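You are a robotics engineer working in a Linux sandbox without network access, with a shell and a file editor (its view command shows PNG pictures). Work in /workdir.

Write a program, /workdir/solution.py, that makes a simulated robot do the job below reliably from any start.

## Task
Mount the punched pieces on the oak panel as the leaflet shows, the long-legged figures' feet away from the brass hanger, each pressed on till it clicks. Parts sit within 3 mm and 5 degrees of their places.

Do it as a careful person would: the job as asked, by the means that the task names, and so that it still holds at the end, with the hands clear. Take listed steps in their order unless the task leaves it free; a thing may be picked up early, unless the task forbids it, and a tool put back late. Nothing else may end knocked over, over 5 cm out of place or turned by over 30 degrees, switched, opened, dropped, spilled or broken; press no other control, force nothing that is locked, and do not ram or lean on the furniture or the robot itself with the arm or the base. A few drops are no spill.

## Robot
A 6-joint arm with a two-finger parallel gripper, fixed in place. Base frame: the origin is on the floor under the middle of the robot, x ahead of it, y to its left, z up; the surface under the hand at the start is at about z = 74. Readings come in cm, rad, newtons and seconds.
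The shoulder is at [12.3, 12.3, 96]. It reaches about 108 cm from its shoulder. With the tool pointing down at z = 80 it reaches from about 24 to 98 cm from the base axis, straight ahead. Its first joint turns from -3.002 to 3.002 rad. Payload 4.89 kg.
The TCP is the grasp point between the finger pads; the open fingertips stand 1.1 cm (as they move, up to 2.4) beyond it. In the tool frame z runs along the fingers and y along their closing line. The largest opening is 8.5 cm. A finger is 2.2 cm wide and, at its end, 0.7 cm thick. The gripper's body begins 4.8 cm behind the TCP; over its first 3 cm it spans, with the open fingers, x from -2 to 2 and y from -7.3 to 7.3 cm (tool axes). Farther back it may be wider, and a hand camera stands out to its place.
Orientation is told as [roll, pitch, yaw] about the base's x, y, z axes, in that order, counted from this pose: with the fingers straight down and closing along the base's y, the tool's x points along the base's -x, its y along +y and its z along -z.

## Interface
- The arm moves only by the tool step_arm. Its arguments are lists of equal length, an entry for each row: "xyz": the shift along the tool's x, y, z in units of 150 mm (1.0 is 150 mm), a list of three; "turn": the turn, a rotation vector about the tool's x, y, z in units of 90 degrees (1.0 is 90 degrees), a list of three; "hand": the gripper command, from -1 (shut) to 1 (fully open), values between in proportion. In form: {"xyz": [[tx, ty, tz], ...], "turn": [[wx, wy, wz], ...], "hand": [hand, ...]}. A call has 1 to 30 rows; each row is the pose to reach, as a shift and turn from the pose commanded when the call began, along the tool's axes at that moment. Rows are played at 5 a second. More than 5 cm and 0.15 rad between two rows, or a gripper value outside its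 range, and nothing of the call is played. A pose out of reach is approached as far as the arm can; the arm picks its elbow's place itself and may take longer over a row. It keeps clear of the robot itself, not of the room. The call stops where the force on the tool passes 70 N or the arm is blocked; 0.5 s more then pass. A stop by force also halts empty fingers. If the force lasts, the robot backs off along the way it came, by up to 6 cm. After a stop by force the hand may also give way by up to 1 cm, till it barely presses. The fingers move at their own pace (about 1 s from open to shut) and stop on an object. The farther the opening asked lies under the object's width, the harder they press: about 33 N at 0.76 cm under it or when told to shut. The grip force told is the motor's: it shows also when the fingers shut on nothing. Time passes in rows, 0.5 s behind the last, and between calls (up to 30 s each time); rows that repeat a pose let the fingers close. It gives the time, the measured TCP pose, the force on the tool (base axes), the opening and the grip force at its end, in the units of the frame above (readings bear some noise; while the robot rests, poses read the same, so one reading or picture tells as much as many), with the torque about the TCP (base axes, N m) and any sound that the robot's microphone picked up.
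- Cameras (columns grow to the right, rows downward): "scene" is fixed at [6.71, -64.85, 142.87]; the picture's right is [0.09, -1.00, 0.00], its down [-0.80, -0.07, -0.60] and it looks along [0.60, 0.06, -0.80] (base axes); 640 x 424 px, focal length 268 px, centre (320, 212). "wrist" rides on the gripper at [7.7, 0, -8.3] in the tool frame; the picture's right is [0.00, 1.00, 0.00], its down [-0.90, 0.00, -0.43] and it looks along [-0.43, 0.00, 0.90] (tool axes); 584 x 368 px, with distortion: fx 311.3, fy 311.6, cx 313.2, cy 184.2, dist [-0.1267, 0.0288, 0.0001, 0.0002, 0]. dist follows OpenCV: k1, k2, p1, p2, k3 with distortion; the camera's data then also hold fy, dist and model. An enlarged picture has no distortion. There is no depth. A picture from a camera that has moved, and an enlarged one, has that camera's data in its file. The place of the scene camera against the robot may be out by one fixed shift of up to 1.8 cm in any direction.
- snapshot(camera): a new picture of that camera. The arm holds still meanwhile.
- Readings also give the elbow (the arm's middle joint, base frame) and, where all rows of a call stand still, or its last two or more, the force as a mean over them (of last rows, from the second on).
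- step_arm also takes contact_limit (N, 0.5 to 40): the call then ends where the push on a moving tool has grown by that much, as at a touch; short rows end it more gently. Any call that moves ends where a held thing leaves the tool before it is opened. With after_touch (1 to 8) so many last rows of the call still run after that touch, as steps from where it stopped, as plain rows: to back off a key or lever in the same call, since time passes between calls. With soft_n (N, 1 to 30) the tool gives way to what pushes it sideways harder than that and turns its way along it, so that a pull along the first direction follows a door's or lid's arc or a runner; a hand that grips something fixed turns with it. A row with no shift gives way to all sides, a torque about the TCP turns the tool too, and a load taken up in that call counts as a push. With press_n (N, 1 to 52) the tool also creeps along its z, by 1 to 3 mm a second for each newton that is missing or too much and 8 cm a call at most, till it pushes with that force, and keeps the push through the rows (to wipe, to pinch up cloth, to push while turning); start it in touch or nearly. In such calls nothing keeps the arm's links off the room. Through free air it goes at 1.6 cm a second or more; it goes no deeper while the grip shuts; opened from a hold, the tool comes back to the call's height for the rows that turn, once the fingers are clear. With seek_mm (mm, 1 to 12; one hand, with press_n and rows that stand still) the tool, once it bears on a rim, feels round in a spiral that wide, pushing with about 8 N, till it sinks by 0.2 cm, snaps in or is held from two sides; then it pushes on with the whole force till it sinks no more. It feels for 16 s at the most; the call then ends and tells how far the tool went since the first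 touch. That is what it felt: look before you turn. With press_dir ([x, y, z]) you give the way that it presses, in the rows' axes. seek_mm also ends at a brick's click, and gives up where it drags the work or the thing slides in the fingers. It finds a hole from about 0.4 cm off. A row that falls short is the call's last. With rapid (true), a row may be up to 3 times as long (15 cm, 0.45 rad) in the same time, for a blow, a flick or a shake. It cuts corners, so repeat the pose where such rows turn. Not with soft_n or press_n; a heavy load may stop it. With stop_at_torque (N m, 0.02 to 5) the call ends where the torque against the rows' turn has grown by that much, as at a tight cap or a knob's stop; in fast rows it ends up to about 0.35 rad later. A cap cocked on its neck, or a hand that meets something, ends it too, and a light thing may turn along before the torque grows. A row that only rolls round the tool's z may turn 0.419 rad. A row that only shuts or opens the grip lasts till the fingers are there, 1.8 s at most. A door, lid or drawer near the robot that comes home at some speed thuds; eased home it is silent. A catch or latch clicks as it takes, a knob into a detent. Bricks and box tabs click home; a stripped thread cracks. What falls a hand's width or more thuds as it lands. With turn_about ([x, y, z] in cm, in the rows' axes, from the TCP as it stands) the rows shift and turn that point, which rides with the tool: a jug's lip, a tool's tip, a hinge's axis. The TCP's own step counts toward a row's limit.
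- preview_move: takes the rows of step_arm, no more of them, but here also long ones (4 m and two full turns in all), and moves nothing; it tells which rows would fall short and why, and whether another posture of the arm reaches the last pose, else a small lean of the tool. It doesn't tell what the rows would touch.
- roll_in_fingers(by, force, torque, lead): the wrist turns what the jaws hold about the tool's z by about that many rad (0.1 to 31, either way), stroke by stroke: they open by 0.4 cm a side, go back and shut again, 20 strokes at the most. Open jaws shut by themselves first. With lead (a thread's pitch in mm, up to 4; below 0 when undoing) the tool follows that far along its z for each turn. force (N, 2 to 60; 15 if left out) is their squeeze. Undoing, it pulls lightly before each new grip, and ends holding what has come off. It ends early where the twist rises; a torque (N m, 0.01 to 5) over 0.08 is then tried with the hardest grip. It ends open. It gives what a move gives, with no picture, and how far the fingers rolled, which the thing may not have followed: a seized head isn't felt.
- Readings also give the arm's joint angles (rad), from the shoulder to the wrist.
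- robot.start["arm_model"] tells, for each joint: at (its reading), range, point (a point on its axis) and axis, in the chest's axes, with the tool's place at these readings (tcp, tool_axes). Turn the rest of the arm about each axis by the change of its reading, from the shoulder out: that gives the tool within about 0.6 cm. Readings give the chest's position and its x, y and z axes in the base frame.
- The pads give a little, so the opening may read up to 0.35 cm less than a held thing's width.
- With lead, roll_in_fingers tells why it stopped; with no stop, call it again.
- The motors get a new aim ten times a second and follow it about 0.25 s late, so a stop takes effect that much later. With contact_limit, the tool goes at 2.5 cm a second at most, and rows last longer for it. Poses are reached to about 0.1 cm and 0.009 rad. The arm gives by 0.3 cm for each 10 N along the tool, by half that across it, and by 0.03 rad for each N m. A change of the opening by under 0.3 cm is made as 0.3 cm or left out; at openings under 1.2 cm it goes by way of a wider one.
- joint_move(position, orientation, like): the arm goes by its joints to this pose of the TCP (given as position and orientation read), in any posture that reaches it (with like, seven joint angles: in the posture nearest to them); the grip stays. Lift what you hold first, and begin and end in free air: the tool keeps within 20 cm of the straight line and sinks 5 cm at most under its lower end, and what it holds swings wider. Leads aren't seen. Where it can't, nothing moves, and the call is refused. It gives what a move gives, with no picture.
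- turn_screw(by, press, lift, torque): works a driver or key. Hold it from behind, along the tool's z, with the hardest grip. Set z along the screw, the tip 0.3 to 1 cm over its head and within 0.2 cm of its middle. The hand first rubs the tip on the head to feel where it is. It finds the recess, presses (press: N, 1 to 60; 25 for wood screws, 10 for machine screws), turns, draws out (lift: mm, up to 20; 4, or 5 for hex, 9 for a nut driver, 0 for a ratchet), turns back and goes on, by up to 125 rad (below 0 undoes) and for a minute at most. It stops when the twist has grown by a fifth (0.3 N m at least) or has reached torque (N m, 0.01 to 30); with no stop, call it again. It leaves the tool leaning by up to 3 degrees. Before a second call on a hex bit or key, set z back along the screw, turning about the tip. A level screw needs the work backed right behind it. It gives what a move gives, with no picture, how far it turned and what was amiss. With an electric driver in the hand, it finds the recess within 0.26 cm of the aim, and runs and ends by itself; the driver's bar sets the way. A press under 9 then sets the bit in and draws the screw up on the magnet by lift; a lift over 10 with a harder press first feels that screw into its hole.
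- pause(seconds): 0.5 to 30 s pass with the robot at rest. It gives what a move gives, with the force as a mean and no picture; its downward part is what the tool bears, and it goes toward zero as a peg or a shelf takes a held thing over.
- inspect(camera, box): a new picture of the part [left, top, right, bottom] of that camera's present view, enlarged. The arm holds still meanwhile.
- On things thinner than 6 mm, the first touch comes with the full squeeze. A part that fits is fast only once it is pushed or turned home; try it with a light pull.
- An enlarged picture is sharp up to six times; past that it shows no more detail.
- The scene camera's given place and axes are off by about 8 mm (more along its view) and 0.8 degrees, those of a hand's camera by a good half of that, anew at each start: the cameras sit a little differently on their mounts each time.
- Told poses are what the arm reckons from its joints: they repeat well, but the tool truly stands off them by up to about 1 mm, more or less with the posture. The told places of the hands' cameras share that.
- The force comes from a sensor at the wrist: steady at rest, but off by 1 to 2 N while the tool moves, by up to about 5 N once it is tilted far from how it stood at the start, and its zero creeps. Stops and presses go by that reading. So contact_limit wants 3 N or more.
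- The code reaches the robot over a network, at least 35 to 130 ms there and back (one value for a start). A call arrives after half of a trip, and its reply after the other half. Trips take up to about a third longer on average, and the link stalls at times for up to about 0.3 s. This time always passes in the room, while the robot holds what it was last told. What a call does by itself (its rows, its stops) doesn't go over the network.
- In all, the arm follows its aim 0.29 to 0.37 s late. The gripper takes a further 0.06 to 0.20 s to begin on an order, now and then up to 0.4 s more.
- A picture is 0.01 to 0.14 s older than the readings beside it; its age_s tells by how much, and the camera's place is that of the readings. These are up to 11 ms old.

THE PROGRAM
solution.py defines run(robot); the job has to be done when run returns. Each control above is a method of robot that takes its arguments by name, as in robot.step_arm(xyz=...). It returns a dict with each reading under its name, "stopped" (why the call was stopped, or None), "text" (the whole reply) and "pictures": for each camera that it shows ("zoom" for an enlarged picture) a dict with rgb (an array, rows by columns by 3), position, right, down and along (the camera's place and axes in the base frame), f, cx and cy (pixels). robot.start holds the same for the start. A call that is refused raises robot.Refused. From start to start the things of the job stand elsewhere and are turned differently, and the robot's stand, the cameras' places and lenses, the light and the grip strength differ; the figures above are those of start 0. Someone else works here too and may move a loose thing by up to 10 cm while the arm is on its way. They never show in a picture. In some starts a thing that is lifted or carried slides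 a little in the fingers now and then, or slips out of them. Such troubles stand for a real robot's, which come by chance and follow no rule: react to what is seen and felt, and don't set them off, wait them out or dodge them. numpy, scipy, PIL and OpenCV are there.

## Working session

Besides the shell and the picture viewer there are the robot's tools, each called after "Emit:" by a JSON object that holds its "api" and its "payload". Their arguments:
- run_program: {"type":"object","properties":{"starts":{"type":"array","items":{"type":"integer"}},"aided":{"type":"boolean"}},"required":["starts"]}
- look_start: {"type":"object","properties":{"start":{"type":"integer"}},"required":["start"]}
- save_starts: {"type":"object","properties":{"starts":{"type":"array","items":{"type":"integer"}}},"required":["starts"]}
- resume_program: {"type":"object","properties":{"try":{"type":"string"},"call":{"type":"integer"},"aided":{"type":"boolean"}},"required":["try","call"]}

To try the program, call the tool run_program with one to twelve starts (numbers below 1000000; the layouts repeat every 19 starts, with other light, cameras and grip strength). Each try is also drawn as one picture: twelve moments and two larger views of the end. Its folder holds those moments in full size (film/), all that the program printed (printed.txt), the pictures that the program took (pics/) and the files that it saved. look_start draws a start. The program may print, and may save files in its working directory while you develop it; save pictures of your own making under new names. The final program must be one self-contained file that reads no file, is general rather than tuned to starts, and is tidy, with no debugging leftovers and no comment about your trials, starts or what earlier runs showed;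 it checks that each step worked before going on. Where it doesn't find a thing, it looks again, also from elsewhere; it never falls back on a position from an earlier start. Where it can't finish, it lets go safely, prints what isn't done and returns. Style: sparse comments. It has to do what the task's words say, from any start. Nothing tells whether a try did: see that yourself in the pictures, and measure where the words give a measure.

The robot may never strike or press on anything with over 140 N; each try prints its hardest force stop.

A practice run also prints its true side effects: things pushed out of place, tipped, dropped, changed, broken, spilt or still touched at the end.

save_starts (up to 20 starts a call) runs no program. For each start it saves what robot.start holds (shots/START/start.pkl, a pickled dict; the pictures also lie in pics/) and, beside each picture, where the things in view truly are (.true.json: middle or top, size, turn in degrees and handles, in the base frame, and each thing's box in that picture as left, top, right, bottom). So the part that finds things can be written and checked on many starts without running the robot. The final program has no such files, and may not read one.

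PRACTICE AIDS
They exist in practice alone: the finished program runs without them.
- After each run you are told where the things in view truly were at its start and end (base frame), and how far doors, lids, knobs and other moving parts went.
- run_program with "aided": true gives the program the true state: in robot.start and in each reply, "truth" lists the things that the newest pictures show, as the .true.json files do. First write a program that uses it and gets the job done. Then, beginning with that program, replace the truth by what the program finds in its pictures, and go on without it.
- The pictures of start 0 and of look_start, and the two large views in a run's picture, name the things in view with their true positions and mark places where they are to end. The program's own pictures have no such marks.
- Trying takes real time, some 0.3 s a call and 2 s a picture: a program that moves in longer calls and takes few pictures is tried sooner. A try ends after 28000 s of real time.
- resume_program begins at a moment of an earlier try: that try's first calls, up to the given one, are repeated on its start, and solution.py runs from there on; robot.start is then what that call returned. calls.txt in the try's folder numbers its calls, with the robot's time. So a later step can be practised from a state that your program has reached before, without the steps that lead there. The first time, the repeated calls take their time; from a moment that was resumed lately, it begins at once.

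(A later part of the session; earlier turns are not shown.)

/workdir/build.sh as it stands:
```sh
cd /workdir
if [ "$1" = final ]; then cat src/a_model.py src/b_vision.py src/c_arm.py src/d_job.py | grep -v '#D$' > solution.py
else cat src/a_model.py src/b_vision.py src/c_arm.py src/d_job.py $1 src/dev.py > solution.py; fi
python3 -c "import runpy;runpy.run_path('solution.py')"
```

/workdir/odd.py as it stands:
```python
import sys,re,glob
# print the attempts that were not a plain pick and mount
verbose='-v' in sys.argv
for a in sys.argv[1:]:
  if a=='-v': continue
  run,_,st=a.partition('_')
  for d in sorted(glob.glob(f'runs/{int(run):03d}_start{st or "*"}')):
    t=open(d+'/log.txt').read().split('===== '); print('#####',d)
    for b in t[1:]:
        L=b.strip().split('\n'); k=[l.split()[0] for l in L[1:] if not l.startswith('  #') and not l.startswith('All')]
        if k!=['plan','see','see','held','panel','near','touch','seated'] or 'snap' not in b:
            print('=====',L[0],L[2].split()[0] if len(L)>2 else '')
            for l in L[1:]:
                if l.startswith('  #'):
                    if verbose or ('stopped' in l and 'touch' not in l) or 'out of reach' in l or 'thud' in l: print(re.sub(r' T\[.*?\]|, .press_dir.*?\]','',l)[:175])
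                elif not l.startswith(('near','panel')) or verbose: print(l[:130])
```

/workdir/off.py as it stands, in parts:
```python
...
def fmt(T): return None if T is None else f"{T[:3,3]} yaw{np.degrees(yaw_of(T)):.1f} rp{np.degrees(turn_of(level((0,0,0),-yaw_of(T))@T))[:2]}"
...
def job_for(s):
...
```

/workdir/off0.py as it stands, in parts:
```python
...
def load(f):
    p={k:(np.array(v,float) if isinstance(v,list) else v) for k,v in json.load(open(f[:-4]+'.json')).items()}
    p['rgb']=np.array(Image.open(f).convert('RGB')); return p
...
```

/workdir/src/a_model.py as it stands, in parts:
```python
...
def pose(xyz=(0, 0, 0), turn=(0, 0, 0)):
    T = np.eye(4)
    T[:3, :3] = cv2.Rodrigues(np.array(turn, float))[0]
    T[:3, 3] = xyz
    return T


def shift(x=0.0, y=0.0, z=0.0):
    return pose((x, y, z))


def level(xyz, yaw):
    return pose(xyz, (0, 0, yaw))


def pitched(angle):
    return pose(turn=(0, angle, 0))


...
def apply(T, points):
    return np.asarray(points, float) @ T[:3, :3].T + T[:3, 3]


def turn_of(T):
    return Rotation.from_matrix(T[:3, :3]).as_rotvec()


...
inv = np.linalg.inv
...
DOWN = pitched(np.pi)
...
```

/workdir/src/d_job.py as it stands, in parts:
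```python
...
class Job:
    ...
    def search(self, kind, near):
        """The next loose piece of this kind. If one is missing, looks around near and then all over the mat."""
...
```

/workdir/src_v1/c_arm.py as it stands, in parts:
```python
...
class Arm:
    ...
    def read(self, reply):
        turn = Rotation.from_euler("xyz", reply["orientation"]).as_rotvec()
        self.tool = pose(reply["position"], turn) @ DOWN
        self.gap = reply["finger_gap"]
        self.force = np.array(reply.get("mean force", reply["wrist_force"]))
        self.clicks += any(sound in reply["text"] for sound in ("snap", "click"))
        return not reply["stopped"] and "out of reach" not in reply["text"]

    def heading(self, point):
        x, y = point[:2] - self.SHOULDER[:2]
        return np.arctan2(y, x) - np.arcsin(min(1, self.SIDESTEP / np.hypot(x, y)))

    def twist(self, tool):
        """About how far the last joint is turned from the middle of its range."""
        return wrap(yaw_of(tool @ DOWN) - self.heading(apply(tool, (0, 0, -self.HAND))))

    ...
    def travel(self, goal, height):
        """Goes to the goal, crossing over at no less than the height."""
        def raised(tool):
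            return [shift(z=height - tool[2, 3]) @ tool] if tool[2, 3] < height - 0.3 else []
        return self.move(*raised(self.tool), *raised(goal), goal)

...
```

View /workdir/pics/v.png

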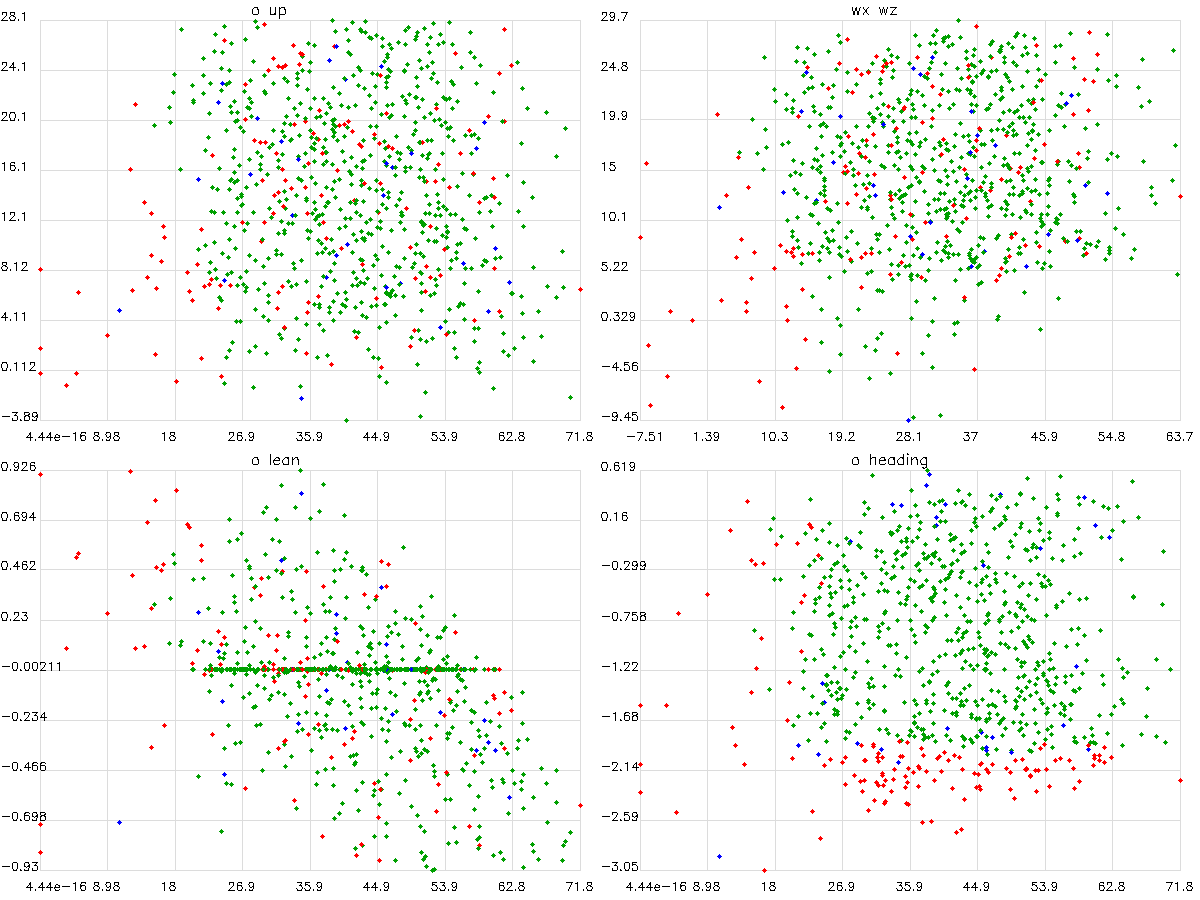

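```bash
cd /workdir; cat > t9.py <<'E'
exec(open('off.py').read())
import re,collections
out=pickle.load(open('runs/013_start14/prev.pkl','rb'))
j=job_for(14); a=j.arm
def feats(tool):
    wrist = apply(tool, (0, 0, -a.HAND))
    plane = level(a.SHOULDER, a.heading(wrist))
    o, _, up = apply(inv(plane), wrist)
    lean = np.arctan2(tool[:3, 2] @ plane[:3, 0], -tool[2, 2])
    side=np.arcsin(tool[:3,2]@plane[:3,1])
    wx,wz=o - a.WRIST * np.cos(lean), up - a.WRIST * np.sin(lean)
    U=(inv(plane)@tool@DOWN)
    ex=np.arctan2(U[1,0],U[1,1])
    return np.array((o,up,lean,side,wx,wz,a.twist(tool),ex,a.heading(wrist)))
print('o up lean side wx wz twist exact heading')
for tool,n,t in out:
    if 'joint' in t and 'body' not in t: print(feats(tool),n,t[17:110])
print()
L=[(feats(tool),n,t) for tool,n,t in out if 'body' in t]
for f,n,t in sorted(L,key=lambda x:-x[0][-1])[:45]: print(f,n,t[17:25],re.search('short by.*?rad',t)[0])
print(); L=[feats(tool) for tool,n,t in out if 'every' in t]
for f in sorted(L,key=lambda f:f[-1])[:8]: print(f)
print()
for f in sorted(L,key=lambda f:np.hypot(f[4],f[5]))[:12]: print(f)
print()
for p,o in (([13.8,-38.48,84.97],[.194,-.155,-1.696]),([34.05,-31.41,86.84],[-.007,-.707,-.787])):
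    print(feats(pose(p,Rotation.from_euler('xyz',o).as_rotvec())@DOWN))
for s in range(19):
    d=pickle.load(open(f'shots/{s}/start.pkl','rb')); jj=job_for(s)
    print(s,d['pictures']['scene']['position'],d['joint angles'][0],fmt(jj.mat),'min heading',np.round(min(a.heading(p.pose[:3,3]) for p in jj.loose),2))
E
python3 t9.py
```

```text
o up lean side wx wz twist exact heading
[24.56  7.3  -0.49  0.43 15.72 11.98 -2.7  -2.59 -1.52] 10  row 9, 10 (row 9: joint 6 at its end (1 is at the shoulder); short by 0.5 cm and 0.855 rad; 
[34.76 -2.16  0.82  0.08 27.91 -9.45  2.79  2.76  0.29] 11  row 10, 11 (row 10: joint 6 at its end (1 is at the shoulder); short by 0.7 cm and 0.593 rad
[33.6  12.47 -0.    0.   23.6  12.47  2.42  2.42  0.3 ] 9  row 9 (row 9: joint 6 at its end (1 is at the shoulder); short by 1.1 cm and 0.768 rad; anot
[38.13  7.52 -0.1  -0.86 28.18  8.49  2.14  2.1   0.48] 9  row 9 (row 9: joint 6 at its end (1 is at the shoulder); short by 0.9 cm and 0.768 rad; anot
[38.54 24.88 -0.   -0.48 28.54 24.89  2.29  2.29  0.57] 10  row 10 (row 10: joint 6 at its end (1 is at the shoulder); short by 0.8 cm and 0.785 rad; an
[56.32  8.65 -0.   -0.   46.32  8.65 -2.04 -2.04 -1.73] 9  row 9 (row 9: joint 6 at its end (1 is at the shoulder); short by 1.2 cm and 1.169 rad; anot
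[10.59  4.84 -0.71  0.65  3.01 11.36 -2.87 -2.63 -2.93] 15  row 10, 11, 12, 13, 14, 15 (row 10: joint 6 at its end (1 is at the shoulder); short by 0.5 
[46.81 16.3  -0.21 -0.29 37.02 18.35 -2.41 -2.44 -1.84] 10  row 9, 10 (row 9: joint 6 at its end (1 is at the shoulder); short by 1.0 cm and 1.134 rad; 
[59.68  4.81 -0.34  0.28 50.24  8.13 -2.3  -2.25 -1.94] 10  row 9, 10 (row 9: joint 6 at its end (1 is at the shoulder); short by 1.2 cm and 1.204 rad; 
[47.99  7.01 -0.    0.   37.99  7.01  2.46  2.46  0.39] 10  row 10 (row 10: joint 6 at its end (1 is at the shoulder); short by 1.0 cm and 0.75 rad; ano
[60.56  9.83 -0.38 -0.09 51.26 13.51  2.81  2.8   0.11] 10  row 9, 10 (row 9: joint 6 at its end (1 is at the shoulder); short by 0.8 cm and 0.733 rad; 
[28.03 15.75 -0.    0.   18.03 15.75  2.66  2.66 -0.04] 9  row 9 (row 9: joint 6 at its end (1 is at the shoulder); short by 0.6 cm and 0.541 rad; anot
[40.67 23.36 -0.27 -0.25 31.04 26.05  2.85  2.82  0.3 ] 11  row 10, 11 (row 10: joint 6 at its end (1 is at the shoulder); short by 0.7 cm and 0.593 rad
[23.79 21.51  0.08  0.06 13.83 20.68 -1.96 -1.96 -2.  ] 9  row 9 (row 9: joint 6 at its end (1 is at the shoulder); short by 0.9 cm and 1.169 rad; anot
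[45.63 14.08 -0.01 -0.05 35.63 14.15  2.85  2.85 -0.26] 9  row 9 (row 9: joint 6 at its end (1 is at the shoulder); short by 0.4 cm and 0.367 rad; anot
[45.46 24.41  0.38 -0.08 36.17 20.7  -2.02 -2.   -1.79] 9  row 9 (row 9: joint 6 at its end (1 is at the shoulder); short by 1.1 cm and 1.117 rad; anot
[21.02 15.36  0.26 -0.03 11.36 12.77 -1.85 -1.84 -1.91] 9  row 9 (row 9: joint 6 at its end (1 is at the shoulder); short by 1.1 cm and 1.222 rad; anot
[58.02 17.83 -0.38 -0.54 48.72 21.52 -2.6  -2.71 -1.19] 9  row 9 (row 9: joint 6 at its end (1 is at the shoulder); short by 0.4 cm and 0.541 rad; anot
[62.38  7.09 -0.6  -0.48 54.1  12.7   2.57  2.42  0.  ] 9  row 9 (row 9: joint 6 at its end (1 is at the shoulder); short by 0.7 cm and 0.75 rad; anoth
[32.07 18.37  0.51  0.16 23.32 13.53 -2.23 -2.27 -1.94] 10  row 9, 10 (row 9: joint 6 at its end (1 is at the shoulder); short by 1.0 cm and 1.082 rad; 
[39.43  9.24  0.26 -0.5  29.75  6.71  2.72  2.79  0.19] 10  row 10 (row 10: joint 6 at its end (1 is at the shoulder); short by 0.4 cm and 0.367 rad; an
[40.83 10.18  0.03 -0.15 30.84  9.87 -2.18 -2.18 -1.76] 9  row 9 (row 9: joint 6 at its end (1 is at the shoulder); short by 1.0 cm and 1.03 rad; anoth
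[39.37 25.97  0.17  0.18 29.51 24.3   2.63  2.62  0.11] 9  row 9 (row 9: joint 6 at its end (1 is at the shoulder); short by 0.7 cm and 0.559 rad; anot
[59.08 19.9  -0.24 -0.54 49.36 22.26  2.48  2.41  0.37] 10  row 10 (row 10: joint 6 at its end (1 is at the shoulder); short by 0.8 cm and 0.698 rad; an
[49.41 17.44 -0.   -0.   39.41 17.44 -1.78 -1.78 -1.98] 9  row 9 (row 9: joint 6 at its end (1 is at the shoulder); short by 1.5 cm and 1.414 rad; anot
[53.31  3.55 -0.2  -0.5  43.5   5.52  2.78  2.73 -0.11] 9  row 9 (row 9: joint 6 at its end (1 is at the shoulder); short by 0.4 cm and 0.436 rad; anot
[34.36 17.   -0.25  0.09 24.67 19.47 -2.81 -2.8  -2.07] 12  row 9, 10, 11, 12 (row 9: joint 6 at its end (1 is at the shoulder); short by 0.9 cm and 1.2
[28.88 20.27 -0.   -0.   18.88 20.27 -2.08 -2.08 -1.89] 9  row 9 (row 9: joint 6 at its end (1 is at the shoulder); short by 0.9 cm and 1.117 rad; anot
[46.11  6.74  0.12  0.31 36.18  5.57 -2.11 -2.13 -1.96] 10  row 10 (row 10: joint 6 at its end (1 is at the shoulder); short by 1.0 cm and 1.012 rad; no
[24.33 23.08 -0.15  0.2  14.44 24.54 -2.81 -2.79 -1.34] 10  row 9, 10 (row 9: joint 6 at its end (1 is at the shoulder); short by 0.4 cm and 0.716 rad; 
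[46.04 16.67 -0.   -0.   36.04 16.67 -1.83 -1.83 -1.93] 9  row 9 (row 9: joint 6 at its end (1 is at the shoulder); short by 1.5 cm and 1.361 rad; anot

[14.3   7.49  0.68 -0.41  6.54  1.19 -1.48 -1.33  0.33] 5  row 4,  short by 8.8 cm and 0.157 rad
[22.53  6.92 -0.01  0.02 12.53  6.97 -1.6  -1.6   0.12] 6  row 6 ( short by 7.2 cm and 0.105 rad
[22.78  7.36 -0.   -0.   12.78  7.36 -1.65 -1.65  0.09] 6  row 6 ( short by 4.8 cm and 0.087 rad
[12.01 16.16  0.92  0.14  5.94  8.21 -0.61 -0.68  0.07] 5  row 5 ( short by 10.1 cm and 0.175 rad
[20.94  8.52  0.09  0.02 10.98  7.66  1.39  1.39 -0.06] 6  row 6 ( short by 6.1 cm and 0.227 rad
[18.1  -0.82  0.83 -0.06 11.35 -8.2  -1.05 -1.02 -0.06] 5  row 4,  short by 6.3 cm and 0.122 rad
[23.72  5.07  0.18  0.05 13.87  3.3   0.85  0.85 -0.16] 5  row 5 ( short by 2.8 cm and 0.07 rad
[14.88  9.29  0.28 -0.07  5.28  6.49 -1.26 -1.25 -0.21] 5  row 4,  short by 1.1 cm and 0.017 rad
[16.4  11.56  0.49 -0.35  7.56  6.9   1.36  1.45 -0.24] 5  row 5 ( short by 7.0 cm and 0.349 rad
[15.34  1.36  0.78 -0.34  8.26 -5.71  1.68  1.83 -0.25] 6  row 5,  short by 6.3 cm and 0.367 rad
[24.19 -0.41  0.12 -0.78 14.25 -1.56 -2.   -1.95 -0.42] 6  row 6 ( short by 2.8 cm and 0.157 rad
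[ 9.02  2.89  0.26  0.53 -0.65  0.32  0.31  0.24 -0.52] 6  row 5,  short by 7.1 cm and 0.105 rad
[21.85  6.81 -0.03  0.46 11.85  7.06 -0.28 -0.28 -0.53] 5  row 5 ( short by 2.2 cm and 0.017 rad
[21.44 11.4   0.51  0.34 12.7   6.54  2.06  1.97 -0.6 ] 6  row 6 ( short by 1.0 cm and 0.052 rad
[ 5.09  6.35  0.54  0.3  -3.49  1.2  -1.28 -1.36 -0.7 ] 5  row 4,  short by 4.7 cm and 0.157 rad
[16.17  8.81  0.46  0.01  7.21  4.37  2.08  2.08 -0.93] 5  row 5 ( short by 4.9 cm and 0.297 rad
[21.52  1.03  0.58 -0.45 13.13 -4.41  1.66  1.8  -1.04] 4  row 4 ( short by 1.8 cm and 0.07 rad
[15.43  6.61  0.48 -0.32  6.54  2.02  1.75  1.83 -1.2 ] 4  row 4 ( short by 6.1 cm and 0.227 rad
[19.88  6.41  0.66  0.03 11.97  0.29 -1.9  -1.91 -1.33] 8  row 8 ( short by 3.0 cm and 0.314 rad
[14.83 12.67 -0.36  0.48  5.48 16.21 -0.41 -0.32 -1.42] 4  row 4 ( short by 2.1 cm and 0.087 rad
[ 0.   -0.2   0.91  0.21 -6.17 -8.07 -2.8  -2.9  -1.54] 11  row 8,  short by 2.7 cm and 0.314 rad
[ 3.58 -1.14  0.1   0.74 -6.37 -2.12  2.07  2.03 -1.54] 4  row 3,  short by 3.9 cm and 0.122 rad
[19.58  7.88  0.67 -0.72 11.77  1.63  2.72  2.98 -1.68] 6  row 6 ( short by 4.6 cm and 0.192 rad
[12.28  6.46  0.44  0.08  3.22  2.24  1.94  1.93 -1.74] 4  row 4 ( short by 8.4 cm and 0.209 rad
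[34.45 24.59  0.    0.   24.45 24.59  0.59  0.59 -1.87] 4  row 4 ( short by 0.7 cm and 0.017 rad
[35.6  12.66  0.05  0.25 25.61 12.16 -0.47 -0.48 -1.88] 5  row 5 ( short by 1.3 cm and 0.052 rad
[53.83  9.78 -0.21  0.08 44.06 11.88 -1.66 -1.65 -1.9 ] 8  row 8 ( short by 0.5 cm and 0.035 rad
[31.1  25.07  0.02  0.21 21.1  24.85 -0.5  -0.5  -1.9 ] 5  row 5 ( short by 0.6 cm and 0.035 rad
[12.7  21.34  0.1   0.42  2.74 20.38  0.4   0.37 -1.91] 3  row 3 ( short by 0.4 cm and 0.017 rad
[29.41 10.38  0.42 -0.59 20.29  6.28 -1.04 -0.91 -1.91] 7  row 7 ( short by 1.6 cm and 0.07 rad
[59.62 20.42  0.   -0.   49.62 20.42 -1.38 -1.38 -1.91] 8  row 8 ( short by 1.8 cm and 0.087 rad
[31.02 12.64 -0.    0.   21.02 12.64  2.76  2.76 -1.92] 5  row 5 ( short by 1.7 cm and 0.052 rad
[61.7  20.02 -0.37  0.26 52.37 23.62  1.77  1.82 -1.93] 5  row 5 ( short by 3.2 cm and 0.035 rad
[53.28  7.66  0.    0.   43.28  7.66  0.24  0.24 -1.93] 6  row 6 ( short by 3.5 cm and 0.07 rad
[37.42 14.07 -0.02  0.03 27.42 14.23  1.16  1.16 -1.94] 5  row 5 ( short by 4.0 cm and 0.017 rad
[40.47 19.75 -0.35  0.51 31.07 23.18 -1.29 -1.19 -1.98] 8  row 8 ( short by 3.8 cm and 0.332 rad
[31.69 14.3  -0.37  0.3  22.36 17.9   2.72  2.77 -1.98] 4  row 4 ( short by 3.3 cm and 0.14 rad
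[61.15 23.81  0.    0.   51.15 23.81  0.39  0.39 -2.  ] 6  row 6 ( short by 6.8 cm and 0.105 rad
[60.39 13.92 -0.13  0.35 50.48 15.25  1.85  1.88 -2.  ] 6  row 6 ( short by 8.3 cm and 0.087 rad
[37.71 11.94  0.39 -0.27 28.45  8.16  1.27  1.32 -2.  ] 6  row 6 ( short by 8.0 cm and 0.07 rad
[41.85 13.7  -0.29  0.49 32.26 16.54  2.04  2.11 -2.  ] 4  row 4 ( short by 4.4 cm and 0.087 rad
[34.95 25.38 -0.    0.   24.95 25.38  1.93  1.93 -2.01] 5  row 5 ( short by 6.1 cm and 0.07 rad
[34.58 25.45  0.03  0.35 24.59 25.1   0.92  0.92 -2.02] 4  row 4 ( short by 5.3 cm and 0.087 rad
[39.77 19.67  0.    0.   29.77 19.67  0.13  0.13 -2.02] 5  row 5 ( short by 7.8 cm and 0.209 rad
[31.55  5.07  0.16  0.27 21.67  3.5  -1.16 -1.18 -2.02] 7  row 7 ( short by 6.4 cm and 0.349 rad

[46.19 25.33  0.   -0.   36.19 25.33 -1.43 -1.43 -1.99]
[52.01 23.48  0.34 -0.14 42.57 20.17 -0.78 -0.75 -1.96]
[49.34 17.7  -0.63 -0.04 41.28 23.63 -1.53 -1.54 -1.96]
[51.84 17.42  0.08 -0.32 41.87 16.65  1.9   1.92 -1.96]
[47.39 18.82  0.    0.   37.39 18.82  0.6   0.6  -1.94]
[45.53 14.56  0.   -0.   35.53 14.56  2.38  2.38 -1.94]
[54.85 26.19  0.   -0.   44.85 26.19 -1.35 -1.35 -1.93]
[43.08 13.62  0.   -0.   33.08 13.62 -1.   -1.   -1.92]

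[23.8   5.89 -0.    0.   13.8   5.89  2.58  2.58 -0.46]
[22.65  8.7   0.02  0.91 12.65  8.49 -0.02 -0.03 -1.62]
[23.42  7.44 -0.   -0.   13.42  7.44 -1.97 -1.97 -0.02]
[24.57 -0.99 -0.37  0.72 15.24  2.6   1.03  1.17 -0.37]
[22.57  7.95 -0.1   0.4  12.62  8.95 -0.23 -0.21 -0.26]
[23.32  8.13  0.    0.   13.32  8.13  0.6   0.6  -0.57]
[22.   10.06  0.    0.   12.   10.06  1.03  1.03  0.04]
[24.31  9.46  0.27  0.03 14.66  6.83  0.11  0.11 -1.52]
[26.1   4.03  0.27 -0.18 16.46  1.38 -1.93 -1.91 -1.42]
[25.55  2.32  0.44 -0.32 16.49 -1.91 -2.13 -2.05 -0.69]
[23.25 10.31 -0.    0.   13.25 10.31  2.41  2.41 -1.12]
[24.97  7.78  0.    0.   14.97  7.78  0.64  0.64 -1.27]

[31.74 12.43  0.12  0.22 21.81 11.23  0.18  0.17 -1.86]
[22.77  9.24  0.61  0.38 14.59  3.48  0.61  0.49 -1.4 ]
0 [  6.71 -64.85 142.87] -0.476 [ 43.5 -34.   74.6] yaw-45.0 rp[0. 0.] min heading -1.75
1 [  5.75 -63.46 126.88] -1.031 [ 45.75 -21.5   74.6 ] yaw-45.0 rp[0. 0.] min heading -1.56
2 [  7.22 -49.86 127.38] 0.026 [ 55.89 -20.37  74.6 ] yaw-44.7 rp[0. 0.] min heading -1.5
3 [ 39.71 -64.31 126.41] -0.675 [ 47.12 -34.13  74.6 ] yaw-45.0 rp[0. 0.] min heading -1.72
4 [ 39.89 -63.35 126.83] -0.895 [ 47.92 -21.61  74.6 ] yaw-45.3 rp[0. 0.] min heading -1.65
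5 [ 39.53 -64.35 126.42] -1.192 [ 49.75 -30.5   74.6 ] yaw-45.0 rp[0. 0.] min heading -1.63
6 [ 39.3  -49.51 142.43] -1.724 [ 46.75 -35.75  74.6 ] yaw-45.0 rp[0. 0.] min heading -1.72
7 [ 39.34 -48.44 126.86] -0.546 [ 55.75 -18.25  74.6 ] yaw-45.0 rp[0. 0.] min heading -1.56
8 [  6.77 -49.13 143.1 ] -0.173 [ 62.51 -33.95  74.6 ] yaw-45.7 rp[0. 0.] min heading -1.39
9 [  7.32 -64.77 127.52] -0.311 [ 68.5 -28.5  74.6] yaw-45.0 rp[0. 0.] min heading -1.33
10 [ 40.72  47.6  127.8 ] -1.396 [ 57.45 -16.8   74.6 ] yaw-46.3 rp[0. 0.] min heading -1.38
11 [ 22.72 -63.45 126.88] -0.609 [ 57.38 -22.63  74.6 ] yaw-45.0 rp[0. 0.] min heading -1.5
12 [ 23.67 -49.67 126.87] -0.775 [ 64.75 -24.25  74.6 ] yaw-45.0 rp[0. 0.] min heading -1.37
13 [ 40.24 -48.81 142.58] -0.464 [ 64.38 -24.13  74.6 ] yaw-45.0 rp[0. 0.] min heading -1.34
14 [ 38.97 -64.18 142.63] -1.703 [ 44.3  -31.52  74.6 ] yaw-45.5 rp[0. 0.] min heading -1.89
15 [  6.06 -63.46 127.01] -0.11 [ 49.37 -30.38  74.6 ] yaw-44.7 rp[0. 0.] min heading -1.66
16 [  5.38 -63.58 142.71] -0.072 [ 51.58 -31.08  74.6 ] yaw-44.8 rp[0. 0.] min heading -1.68
17 [ 39.75 -63.73 126.62] -1.077 [ 40.58 -28.93  74.6 ] yaw-44.2 rp[0. 0.] min heading -1.88
18 [ 40.08 -64.01 126.48] -1.3 [ 55.88 -25.88  74.6 ] yaw-45.0 rp[0. 0.] min heading -1.44
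```

```bash
cd /workdir; cat > src/xp.py <<'E'

def run(robot):
    import re
    arm=Arm(robot)
    def at(h,out,up,lean=0): return level(arm.SHOULDER,h)@shift(out,arm.SIDESTEP,up)@pitched(-lean)@shift(z=-arm.HAND)@DOWN
    arm.travel(at(-1.5,45,30),102)
    def first(path):
        rows=[inv(arm.tool)@T for T in path]
        d=robot.r.preview_move(xyz=[(row[:3,3]/15).tolist() for row in rows],turn=[(turn_of(row)/(np.pi/2)).tolist() for row in rows],hand=[1.0]*len(rows))
        m=re.search(r'short: row (\d+)',d['text']); return int(m[1])-1 if m else len(path)-1
    H=np.linspace(-1.6,-2.18,30)
    for up in (-4,5,15,25,35,45):
        print('up',up,[round(H[first([at(h,out,up) for h in H])],2) for out in (26,29,32,36,40,45,50,55,60,65,70,80,88)])
    O=np.linspace(36,7,30)
    for lean in (0,.7,-.7):
      for up in (-8,-4,0,5,10,15,20,25,35):
        print('lean',lean,'up',up,[round(O[first([at(h,o,up,lean) for o in O])],1) for h in (-1.75,-1.5,-1,-.5)])
E
sh build.sh src/xp.py
```

```text
(no output)
```

Emit:
{"api": "run_program", "payload": {"starts": [14,17,3], "aided": true}}

```text
start 14: the program ran to its end; ended at 17 s after 187 calls; force stops 0; side effects: none; picture: runs/014_start14/film.png
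truly, at the start (base frame, cm): oak panel middle [37.6, -34.2, 75.7], turned -130.0 degrees; diamond border middle [55.5, -1.2, 75.5], turned -135.0 degrees; diamond border middle [6.4, -40.9, 75.2], turned -136.0 degrees; red ladder strip middle [62.0, -25.4, 75.5], turned 17.0 degrees; red ladder strip middle [87.0, -8.7, 75.5], turned 19.0 degrees; red ladder strip middle [25.8, -73.4, 75.5], turned -145.0 degrees; red ladder strip middle [18.8, -46.0, 75.5], turned -14.0 degrees; yellow ladder strip middle [57.8, -10.4, 75.5], turned 3.0 degrees; yellow ladder strip middle [26.0, -61.1, 75.5], turned -141.0 degrees; horned figure block middle [78.2, 0.0, 76.3], turned 34.0 degrees; horned figure block middle [31.2, -58.4, 76.3], turned 45.0 degrees; long-legged figure block middle [72.5, -18.7, 76.1], turned -45.0 degrees; long-legged figure block middle [18.5, -65.6, 76.1], turned -55.0 degrees
truly, at the end (base frame, cm): oak panel middle [37.6, -34.2, 75.7], turned -130.0 degrees; diamond border middle [55.5, -1.2, 75.5], turned -135.0 degrees; diamond border middle [6.4, -40.9, 75.2], turned -136.0 degrees; red ladder strip middle [62.0, -25.4, 75.5], turned 17.0 degrees; red ladder strip middle [87.0, -8.7, 75.5], turned 19.0 degrees; red ladder strip middle [25.8, -73.4, 75.5], turned -145.0 degrees; red ladder strip middle [18.8, -46.0, 75.5], turned -14.0 degrees; yellow ladder strip middle [57.8, -10.4, 75.5], turned 3.0 degrees; yellow ladder strip middle [26.0, -61.1, 75.5], turned -141.0 degrees; horned figure block middle [78.2, 0.0, 76.3], turned 34.0 degrees; horned figure block middle [31.2, -58.4, 76.3], turned 45.0 degrees; long-legged figure block middle [72.5, -18.7, 76.1], turned -45.0 degrees; long-legged figure block middle [18.5,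 -65.6, 76.1], turned -55.0 degrees; teal project board middle [43.3, -31.6, 74.3], turned -135.0 degrees
tries 0 snaps 0 lay 0
real 87 cpu 1 pics 0

start 17: the program ran to its end; ended at 13 s after 187 calls; force stops 0; side effects: none; picture: runs/014_start17/film.png
truly, at the start (base frame, cm): oak panel middle [40.8, -29.5, 75.7], turned -135.0 degrees; diamond border middle [51.1, -13.4, 75.5], turned 125.0 degrees; diamond border middle [8.5, -36.3, 75.5], turned 46.0 degrees; red ladder strip middle [74.2, -7.4, 75.5], turned 44.0 degrees; red ladder strip middle [67.3, 3.8, 75.5], turned 39.0 degrees; red ladder strip middle [25.9, -46.0, 75.5], turned -39.0 degrees; red ladder strip middle [36.8, -51.3, 75.5], turned 116.0 degrees; yellow ladder strip middle [72.5, -15.1, 75.5], turned 71.0 degrees; yellow ladder strip middle [19.4, -66.2, 75.5], turned -133.0 degrees; horned figure block middle [56.6, -7.1, 76.3], turned -133.0 degrees; horned figure block middle [18.2, -41.9, 76.3], turned 173.0 degrees; long-legged figure block middle [65.8, -21.6, 76.1], turned 22.0 degrees; long-legged figure block middle [9.8, -51.1, 76.1], turned 74.0 degrees; teal project board middle [39.7, -28.4, 74.3], turned -135.0 degrees; panel leaflet middle [57.0, -59.2, 87.3], turned -128.0 degrees
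truly, at the end (base frame, cm): oak panel middle [40.8, -29.5, 75.7], turned -135.0 degrees; diamond border middle [51.1, -13.4, 75.5], turned 125.0 degrees; diamond border middle [8.5, -36.3, 75.5], turned 46.0 degrees; red ladder strip middle [74.2, -7.4, 75.5], turned 44.0 degrees; red ladder strip middle [67.3, 3.8, 75.5], turned 39.0 degrees; red ladder strip middle [25.9, -46.0, 75.5], turned -39.0 degrees; red ladder strip middle [36.8, -51.3, 75.5], turned 116.0 degrees; yellow ladder strip middle [72.5, -15.1, 75.5], turned 71.0 degrees; yellow ladder strip middle [19.4, -66.2, 75.5], turned -133.0 degrees; horned figure block middle [56.6, -7.1, 76.3], turned -133.0 degrees; horned figure block middle [18.2, -41.9, 76.3], turned 173.0 degrees; long-legged figure block middle [65.8, -21.6, 76.1], turned 22.0 degrees; long-legged figure block middle [9.8, -51.1, 76.1], turned 74.0 degrees; teal project board middle [39.7, -28.4, 74.3], turned -135.0 degrees; panel leaflet middle [57.0, -59.2, 87.3], turned -128.0 degrees
tries 0 snaps 0 lay 0
real 94 cpu 1 pics 0

start 3: the program ran to its end; ended at 18 s after 187 calls; force stops 0; side effects: none; picture: runs/014_start3/film.png
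truly, at the start (base frame, cm): oak panel middle [47.9, -36.6, 75.7], turned -135.0 degrees; diamond border middle [67.1, -4.6, 75.5], turned -58.0 degrees; diamond border middle [18.7, -45.1, 75.5], turned -119.0 degrees; red ladder strip middle [66.0, -33.5, 75.5], turned -121.0 degrees; red ladder strip middle [86.4, -23.0, 75.4], turned 164.0 degrees; red ladder strip middle [45.1, -59.1, 75.5], turned -44.0 degrees; red ladder strip middle [38.3, -51.9, 75.5], turned -18.0 degrees; yellow ladder strip middle [74.5, -2.0, 75.5], turned -152.0 degrees; yellow ladder strip middle [23.5, -68.8, 75.5], turned 157.0 degrees; horned figure block middle [62.4, -16.3, 76.3], turned 38.0 degrees; horned figure block middle [34.7, -62.3, 76.3], turned 45.0 degrees; long-legged figure block middle [71.1, -25.9, 76.1], turned 42.0 degrees; long-legged figure block middle [10.0, -61.9, 76.1], turned -80.0 degrees; teal project board middle [46.7, -35.4, 74.3], turned -135.0 degrees
truly, at the end (base frame, cm): oak panel middle [47.9, -36.6, 75.7], turned -135.0 degrees; diamond border middle [67.1, -4.6, 75.5], turned -58.0 degrees; diamond border middle [18.7, -45.1, 75.5], turned -119.0 degrees; red ladder strip middle [66.0, -33.5, 75.5], turned -121.0 degrees; red ladder strip middle [86.4, -23.0, 75.4], turned 164.0 degrees; red ladder strip middle [45.1, -59.1, 75.5], turned -44.0 degrees; red ladder strip middle [38.3, -51.9, 75.5], turned -18.0 degrees; yellow ladder strip middle [74.5, -2.0, 75.5], turned -152.0 degrees; yellow ladder strip middle [23.5, -68.8, 75.5], turned 157.0 degrees; horned figure block middle [62.4, -16.3, 76.3], turned 38.0 degrees; horned figure block middle [34.7, -62.3, 76.3], turned 45.0 degrees; long-legged figure block middle [71.1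, -25.9, 76.1], turned 42.0 degrees; long-legged figure block middle [10.0, -61.9, 76.1], turned -80.0 degrees; teal project board middle [46.7, -35.4, 74.3], turned -135.0 degrees
tries 0 snaps 0 lay 0
real 85 cpu 1 pics 0
```

```bash
cd /workdir; for s in 14 17 3; do sed 's/np.float64//g; s/[()]//g' runs/014_start$s/log.txt | if [ $s = 14 ]; then cat; else head -10; fi; done
```

```text
  #1 t3.9 n16  p[22.58, -43.96, 101.79] o[0.0, -0.002, -1.501] F[0.08, -0.15, -0.79] T[0.09, 0.02, 0.01] g8.52/0.1
up -4 [-1.68, -1.68, -1.88, -1.94, -1.96, -2.0, -2.04, -2.1, -2.16, -2.18, -2.18, -2.18, -2.18]
up 5 [-2.0, -1.9, -1.86, -1.9, -1.98, -1.92, -1.92, -1.96, -2.0, -2.04, -2.12, -2.18, -2.18]
up 15 [-2.0, -1.92, -1.88, -1.86, -1.92, -2.02, -2.0, -1.92, -1.94, -1.98, -2.0, -2.18, -2.18]
up 25 [-1.98, -1.92, -1.9, -1.86, -1.9, -2.02, -2.02, -2.0, -1.9, -1.94, -1.98, -2.16, -2.18]
up 35 [-1.98, -1.92, -1.9, -1.86, -1.9, -2.02, -2.02, -2.02, -1.94, -1.92, -1.96, -2.18, -1.6]
up 45 [-1.98, -1.92, -1.9, -1.86, -1.9, -2.02, -2.02, -2.02, -1.94, -1.92, -1.96, -1.6, -1.6]
lean 0 up -8 [29.0, 25.0, 25.0, 25.0]
lean 0 up -4 [29.0, 24.0, 24.0, 24.0]
lean 0 up 0 [24.0, 24.0, 24.0, 24.0]
lean 0 up 5 [23.0, 23.0, 23.0, 23.0]
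lean 0 up 10 [21.0, 21.0, 21.0, 21.0]
lean 0 up 15 [18.0, 18.0, 18.0, 18.0]
lean 0 up 20 [16.0, 16.0, 16.0, 16.0]
lean 0 up 25 [9.0, 9.0, 9.0, 9.0]
lean 0 up 35 [7.0, 7.0, 7.0, 7.0]
lean 0.7 up -8 [35.0, 35.0, 36.0, 26.0]
lean 0.7 up -4 [33.0, 33.0, 32.0, 23.0]
lean 0.7 up 0 [22.0, 22.0, 22.0, 22.0]
lean 0.7 up 5 [21.0, 21.0, 21.0, 21.0]
lean 0.7 up 10 [22.0, 22.0, 22.0, 22.0]
lean 0.7 up 15 [19.0, 19.0, 19.0, 19.0]
lean 0.7 up 20 [14.0, 14.0, 14.0, 14.0]
lean 0.7 up 25 [7.0, 7.0, 7.0, 7.0]
lean 0.7 up 35 [7.0, 7.0, 7.0, 7.0]
lean -0.7 up -8 [34.0, 36.0, 23.0, 22.0]
lean -0.7 up -4 [36.0, 36.0, 23.0, 24.0]
lean -0.7 up 0 [36.0, 36.0, 23.0, 24.0]
lean -0.7 up 5 [25.0, 25.0, 25.0, 25.0]
lean -0.7 up 10 [24.0, 24.0, 24.0, 24.0]
lean -0.7 up 15 [24.0, 24.0, 24.0, 24.0]
lean -0.7 up 20 [24.0, 24.0, 24.0, 24.0]
lean -0.7 up 25 [21.0, 21.0, 21.0, 21.0]
lean -0.7 up 35 [7.0, 7.0, 7.0, 7.0]
  #1 t3.7 n15  p[22.56, -43.94, 101.81] o[-0.004, 0.002, -1.501] F[0.26, 0.14, 0.07] T[-0.06, 0.02, 0.02] g8.52/0.0
up -4 [-1.68, -1.68, -1.88, -1.94, -1.96, -2.02, -2.04, -2.1, -2.16, -2.18, -2.18, -2.18, -2.18]
up 5 [-2.02, -1.9, -1.86, -1.9, -1.98, -1.92, -1.92, -1.96, -2.0, -2.04, -2.12, -2.18, -2.18]
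up 15 [-2.0, -1.92, -1.88, -1.86, -1.92, -2.02, -2.0, -1.9, -1.92, -1.96, -2.0, -2.18, -2.18]
up 25 [-1.98, -1.92, -1.9, -1.86, -1.9, -2.02, -2.02, -2.0, -1.9, -1.94, -1.98, -2.16, -2.18]
up 35 [-1.98, -1.92, -1.9, -1.86, -1.88, -2.02, -2.02, -2.02, -1.94, -1.92, -1.96, -2.16, -1.6]
up 45 [-1.98, -1.92, -1.9, -1.86, -1.88, -2.02, -2.02, -2.0, -1.94, -1.92, -1.96, -1.6, -1.6]
lean 0 up -8 [29.0, 25.0, 25.0, 25.0]
lean 0 up -4 [29.0, 24.0, 24.0, 24.0]
lean 0 up 0 [28.0, 24.0, 24.0, 24.0]
  #1 t3.7 n15  p[22.58, -43.98, 101.85] o[0.0, 0.0, -1.498] F[-0.41, 0.1, 0.23] T[-0.05, 0.06, -0.01] g8.53/0.0
up -4 [-1.68, -1.68, -1.88, -1.94, -1.96, -2.0, -2.04, -2.08, -2.16, -2.18, -2.18, -2.18, -2.18]
up 5 [-2.02, -1.9, -1.86, -1.88, -1.98, -1.92, -1.92, -1.96, -2.0, -2.04, -2.12, -2.18, -2.18]
up 15 [-2.0, -1.92, -1.9, -1.86, -1.92, -2.02, -2.0, -1.9, -1.92, -1.96, -2.0, -2.18, -2.18]
up 25 [-1.98, -1.92, -1.9, -1.86, -1.9, -2.02, -2.02, -2.0, -1.9, -1.94, -1.98, -2.14, -2.18]
up 35 [-1.98, -1.92, -1.9, -1.86, -1.88, -2.02, -2.02, -2.02, -1.94, -1.92, -1.96, -2.16, -1.6]
up 45 [-1.98, -1.92, -1.9, -1.86, -1.88, -2.02, -2.02, -2.02, -1.94, -1.92, -1.96, -1.6, -1.6]
lean 0 up -8 [29.0, 25.0, 25.0, 25.0]
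lean 0 up -4 [29.0, 24.0, 24.0, 24.0]
lean 0 up 0 [26.0, 24.0, 24.0, 24.0]
```

```bash
cd /workdir; python3 odd.py 12_12 | head -60 | cut -c1-170
```

```text
##### runs/012_start12
===== diamond border 1 #32
plan 0.26 0.0 3.14 1.8 0.0 0.0 0.0 0.0 0.0
see [ 27.81 -39.58  76.41] yaw54.4 rp[ 0.17 -0.13] 0.998 1.0
see [ 27.83 -39.57  76.42] yaw54.4 rp[ 0.07 -0.09] 0.998 1.0
DROP 0.74 [ 48.52 -31.8   83.85] yaw112.9 rp[-44.97  -0.16]
===== diamond border 1 #43
known [ 48.38 -32.43  76.35] yaw124.3 rp[-0.3 -0.1] 1.0
plan 1.71 0.0 0.0 2.8 0.0 0.0 -0.07 0.0 0.0
see [ 48.33 -32.39  76.38] yaw124.3 rp[-0.22  0.  ] 0.998 1.0
see [ 48.31 -32.4   76.4 ] yaw124.3 rp[-0.27  0.08] 0.997 0.97
held [ 3.07  0.03 -1.48] yaw-0.1 rp[ 0.18 -0.24] was [ 2.79  0.17 -1.49] yaw4.2 rp[-0.11 -0.04] 0.995 0.7
touch [ 0.02 -0.04  0.47] yaw-0.2 rp[ 0.05 -0.09]
seated [0.08 0.04 0.01] yaw0.2 rp[-0.06  0.05] 0.998 1
===== red ladder strip 2 #60
plan 0.3 0.0 0.0 0.0 0.0 0.0 0.0 0.0 0.0
see [74.95 11.19 76.43] yaw56.2 rp[0.04 0.17] 0.994 1.0
see [74.91 11.22 76.42] yaw56.2 rp[-0.08 -0.05] 0.991 1.0
DROP 0.51 [67.68 -1.84 82.98] yaw48.0 rp[-25.65  -0.07]
===== red ladder strip 2 #71
stray [66.48 -1.03 75.85] yaw71.6 rp[0. 0.]
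outline [66.24 -0.9  75.31] yaw68.4 rp[-0.   -0.28] [0.97 0.03 1.  ] [0.11 0.89 1.  ]
evidence -0.14444677050204852
evidence 0.0
known [ 45.01 -37.04  76.14] yaw74.7 rp[-0.43  0.53] 0.98
known [ 67.51 -40.94  76.41] yaw71.9 rp[0.77 0.14] 0.67
known [108.4   -8.68  75.79] yaw14.5 rp[8.61 3.73] 0.94
known [66.24 -0.9  74.41] yaw-111.6 rp[   0.   -179.72] 2.0
plan 0.34 2.0 0.0 0.0 0.79 0.0 0.0 0.0 0.0
outline [66.31 -0.86 75.34] yaw-111.0 rp[  -0.   -179.84] [0.99 0.   1.  ] [0.09 0.91 1.  ]
outline [66.32 -0.75 75.42] yaw-112.0 rp[ -0.   179.05] [1. 0. 1.] [0.1 0.9 1. ]
lay [73.62 -4.56 79.32] yaw-135.0 rp[  0. -90.] 0.33
===== red ladder strip 2 #89
plan 0.69 0.0 0.0 0.0 0.79 0.0 0.0 0.0 0.0
see [73.72 -4.64 79.41] yaw-134.9 rp[  0.04 -89.66] 0.964 1.0
see [73.71 -4.62 79.45] yaw-134.7 rp[ -0.   -89.66] 0.948 1.0
lay [85.71  7.53 76.39] yaw-135.0 rp[0. 0.] 1.05
held [-0.7   0.18 -1.83] yaw0.0 rp[ -0.62 -45.53] was [-0.6  -0.06 -1.77] yaw0.4 rp[  0.07 -45.08] 0.96 0.96
===== red ladder strip 4 #135
plan 7.36 0.0 0.0 2.0 -0.5 -0.1 0.0 0.0 0.0
see [107.87  -8.47  76.35] yaw13.8 rp[7.68 4.8 ] 0.974 1.0
===== red ladder strip 4 #140
known [ 67.51 -40.94  76.41] yaw71.9 rp[0.77 0.14] 0.67
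known [107.92  -8.5   76.29] yaw13.9 rp[7.85 4.65] 0.98
plan 5.55 0.0 0.0 0.0 -0.6 0.0 0.0 0.0 0.0
===== red ladder strip 4 #144
known [ 67.51 -40.94  76.41] yaw71.9 rp[0.77 0.14] 0.67
known [107.97  -8.5   76.28] yaw13.8 rp[7.64 4.61] 0.98
plan 5.55 0.0 0.0 0.0 -0.6 0.0 0.0 0.0 0.0
===== red ladder strip 4 #148
known [ 67.51 -40.94  76.41] yaw71.9 rp[0.77 0.14] 0.67
known [107.97  -8.51  76.22] yaw13.9 rp[7.33 4.5 ] 0.98
plan 5.55 0.0 0.0 0.0 -0.6 0.0 0.0 0.0 0.0
===== red ladder strip 4 #152
known [ 67.51 -40.94  76.41] yaw71.9 rp[0.77 0.14] 0.67
known [107.93  -8.51  76.29] yaw13.9 rp[7.57 4.66] 0.98
plan 5.55 0.0 0.0 0.0 -0.6 0.0 0.0 0.0 0.0
===== red ladder strip 4 #156
known [ 67.51 -40.94  76.41] yaw71.9 rp[0.77 0.14] 0.67
known [107.94  -8.51  76.24] yaw13.9 rp[7.79 4.6 ] 0.98
```

```bash
cd /workdir; python3 odd.py 12_3 | head -50 | cut -c1-170
```

```text
##### runs/012_start3
===== red ladder strip 2 #50
plan 0.19 0.0 3.14 0.0 0.0 0.0 0.0 0.0 0.0
see [ 38.43 -52.    76.5 ] yaw72.4 rp[ 0.12 -0.44] 0.994 1.0
see [ 38.44 -52.02  76.47] yaw72.5 rp[ 0.18 -0.13] 0.988 1.0
DROP 0.84 [ 43.49 -46.38  83.56] yaw128.9 rp[38.52 -0.05]
===== red ladder strip 2 #61
stray [ 40.87 -48.25  75.85] yaw131.4 rp[0. 0.]
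outline [ 39.99 -48.52  75.59] yaw128.6 rp[-28.23  -0.38] [0.96 0.04 1.  ] [0.19 0.81 1.  ]
evidence 0.2524681534970441
evidence 0.0
known [ 45.22 -59.23  76.45] yaw45.7 rp[-0.39 -0.1 ] 0.99
known [ 66.28 -33.6   76.37] yaw149.2 rp[-0.55  0.25] 0.98
known [ 86.67 -23.21  76.26] yaw74.4 rp[ 8.29 -4.51] 0.91
known [ 39.66 -48.79  76.38] yaw128.6 rp[-28.23  -0.38] 2.0
plan 0.15 0.0 3.14 0.0 0.0 0.0 0.0 0.0 0.0
see [ 39.7  -47.99  76.67] yaw128.6 rp[-28.23  -0.38] 0.0 0.0
outline [ 39.9  -48.56  75.65] yaw130.0 rp[-28.09   0.18] [1. 0. 1.] [0.5  0.49 1.  ]
===== red ladder strip 2 #71
stray [ 40.73 -48.39  75.85] yaw130.2 rp[0. 0.]
outline [ 40.01 -48.5   75.55] yaw129.1 rp[44.36 -0.76] [0.96 0.04 1.  ] [0.17 0.83 1.  ]
evidence -0.0987997271146349
evidence 0.0
known [ 45.22 -59.23  76.45] yaw45.7 rp[-0.39 -0.1 ] 0.99
known [ 66.28 -33.6   76.37] yaw149.2 rp[-0.55  0.25] 0.98
known [ 86.67 -23.21  76.26] yaw74.4 rp[ 8.29 -4.51] 0.91
known [ 39.51 -48.89  74.91] yaw127.1 rp[-135.62   -2.33] 2.0
plan 0.58 1.0 3.14 0.0 0.0 0.0 0.0 0.0 0.0
outline [ 39.82 -48.71  75.58] yaw133.4 rp[-135.34   -1.92] [0.99 0.01 1.  ] [0.54 0.46 1.  ]
===== red ladder strip 2 #81
stray [ 40.7  -48.42  75.85] yaw129.0 rp[0. 0.]
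outline [ 40.02 -48.5   75.62] yaw128.4 rp[44.52 -0.59] [0.96 0.04 1.  ] [0.17 0.83 1.  ]
evidence -0.09822857792680614
evidence 0.0
known [ 45.22 -59.23  76.45] yaw45.7 rp[-0.39 -0.1 ] 0.99
known [ 66.28 -33.6   76.37] yaw149.2 rp[-0.55  0.25] 0.98
known [ 86.67 -23.21  76.26] yaw74.4 rp[ 8.29 -4.51] 0.91
known [ 39.52 -48.88  74.98] yaw126.9 rp[-135.47   -1.8 ] 2.0
plan 0.17 1.0 3.14 0.0 0.0 0.0 0.0 0.0 0.0
outline [ 39.96 -48.63  75.65] yaw136.9 rp[-137.95   -2.31] [1. 0. 1.] [0.5  0.51 1.  ]
===== red ladder strip 2 #91
stray [ 40.68 -48.43  75.85] yaw128.7 rp[0. 0.]
outline [ 39.97 -48.53  75.44] yaw128.9 rp[-0.    0.15] [0.94 0.06 1.  ] [0.21 0.79 1.  ]
evidence 0.04824578135215987
evidence 0.0
known [ 45.22 -59.23  76.45] yaw45.7 rp[-0.39 -0.1 ] 0.99
known [ 66.28 -33.6   76.37] yaw149.2 rp[-0.55  0.25] 0.98
known [ 86.67 -23.21  76.26] yaw74.4 rp[ 8.29 -4.51] 0.91
known [ 39.97 -48.53  76.34] yaw128.9 rp[-0.    0.15] 2.0
plan 0.82 0.0 3.14 -1.0 0.0 0.0 0.0 0.0 0.0
```

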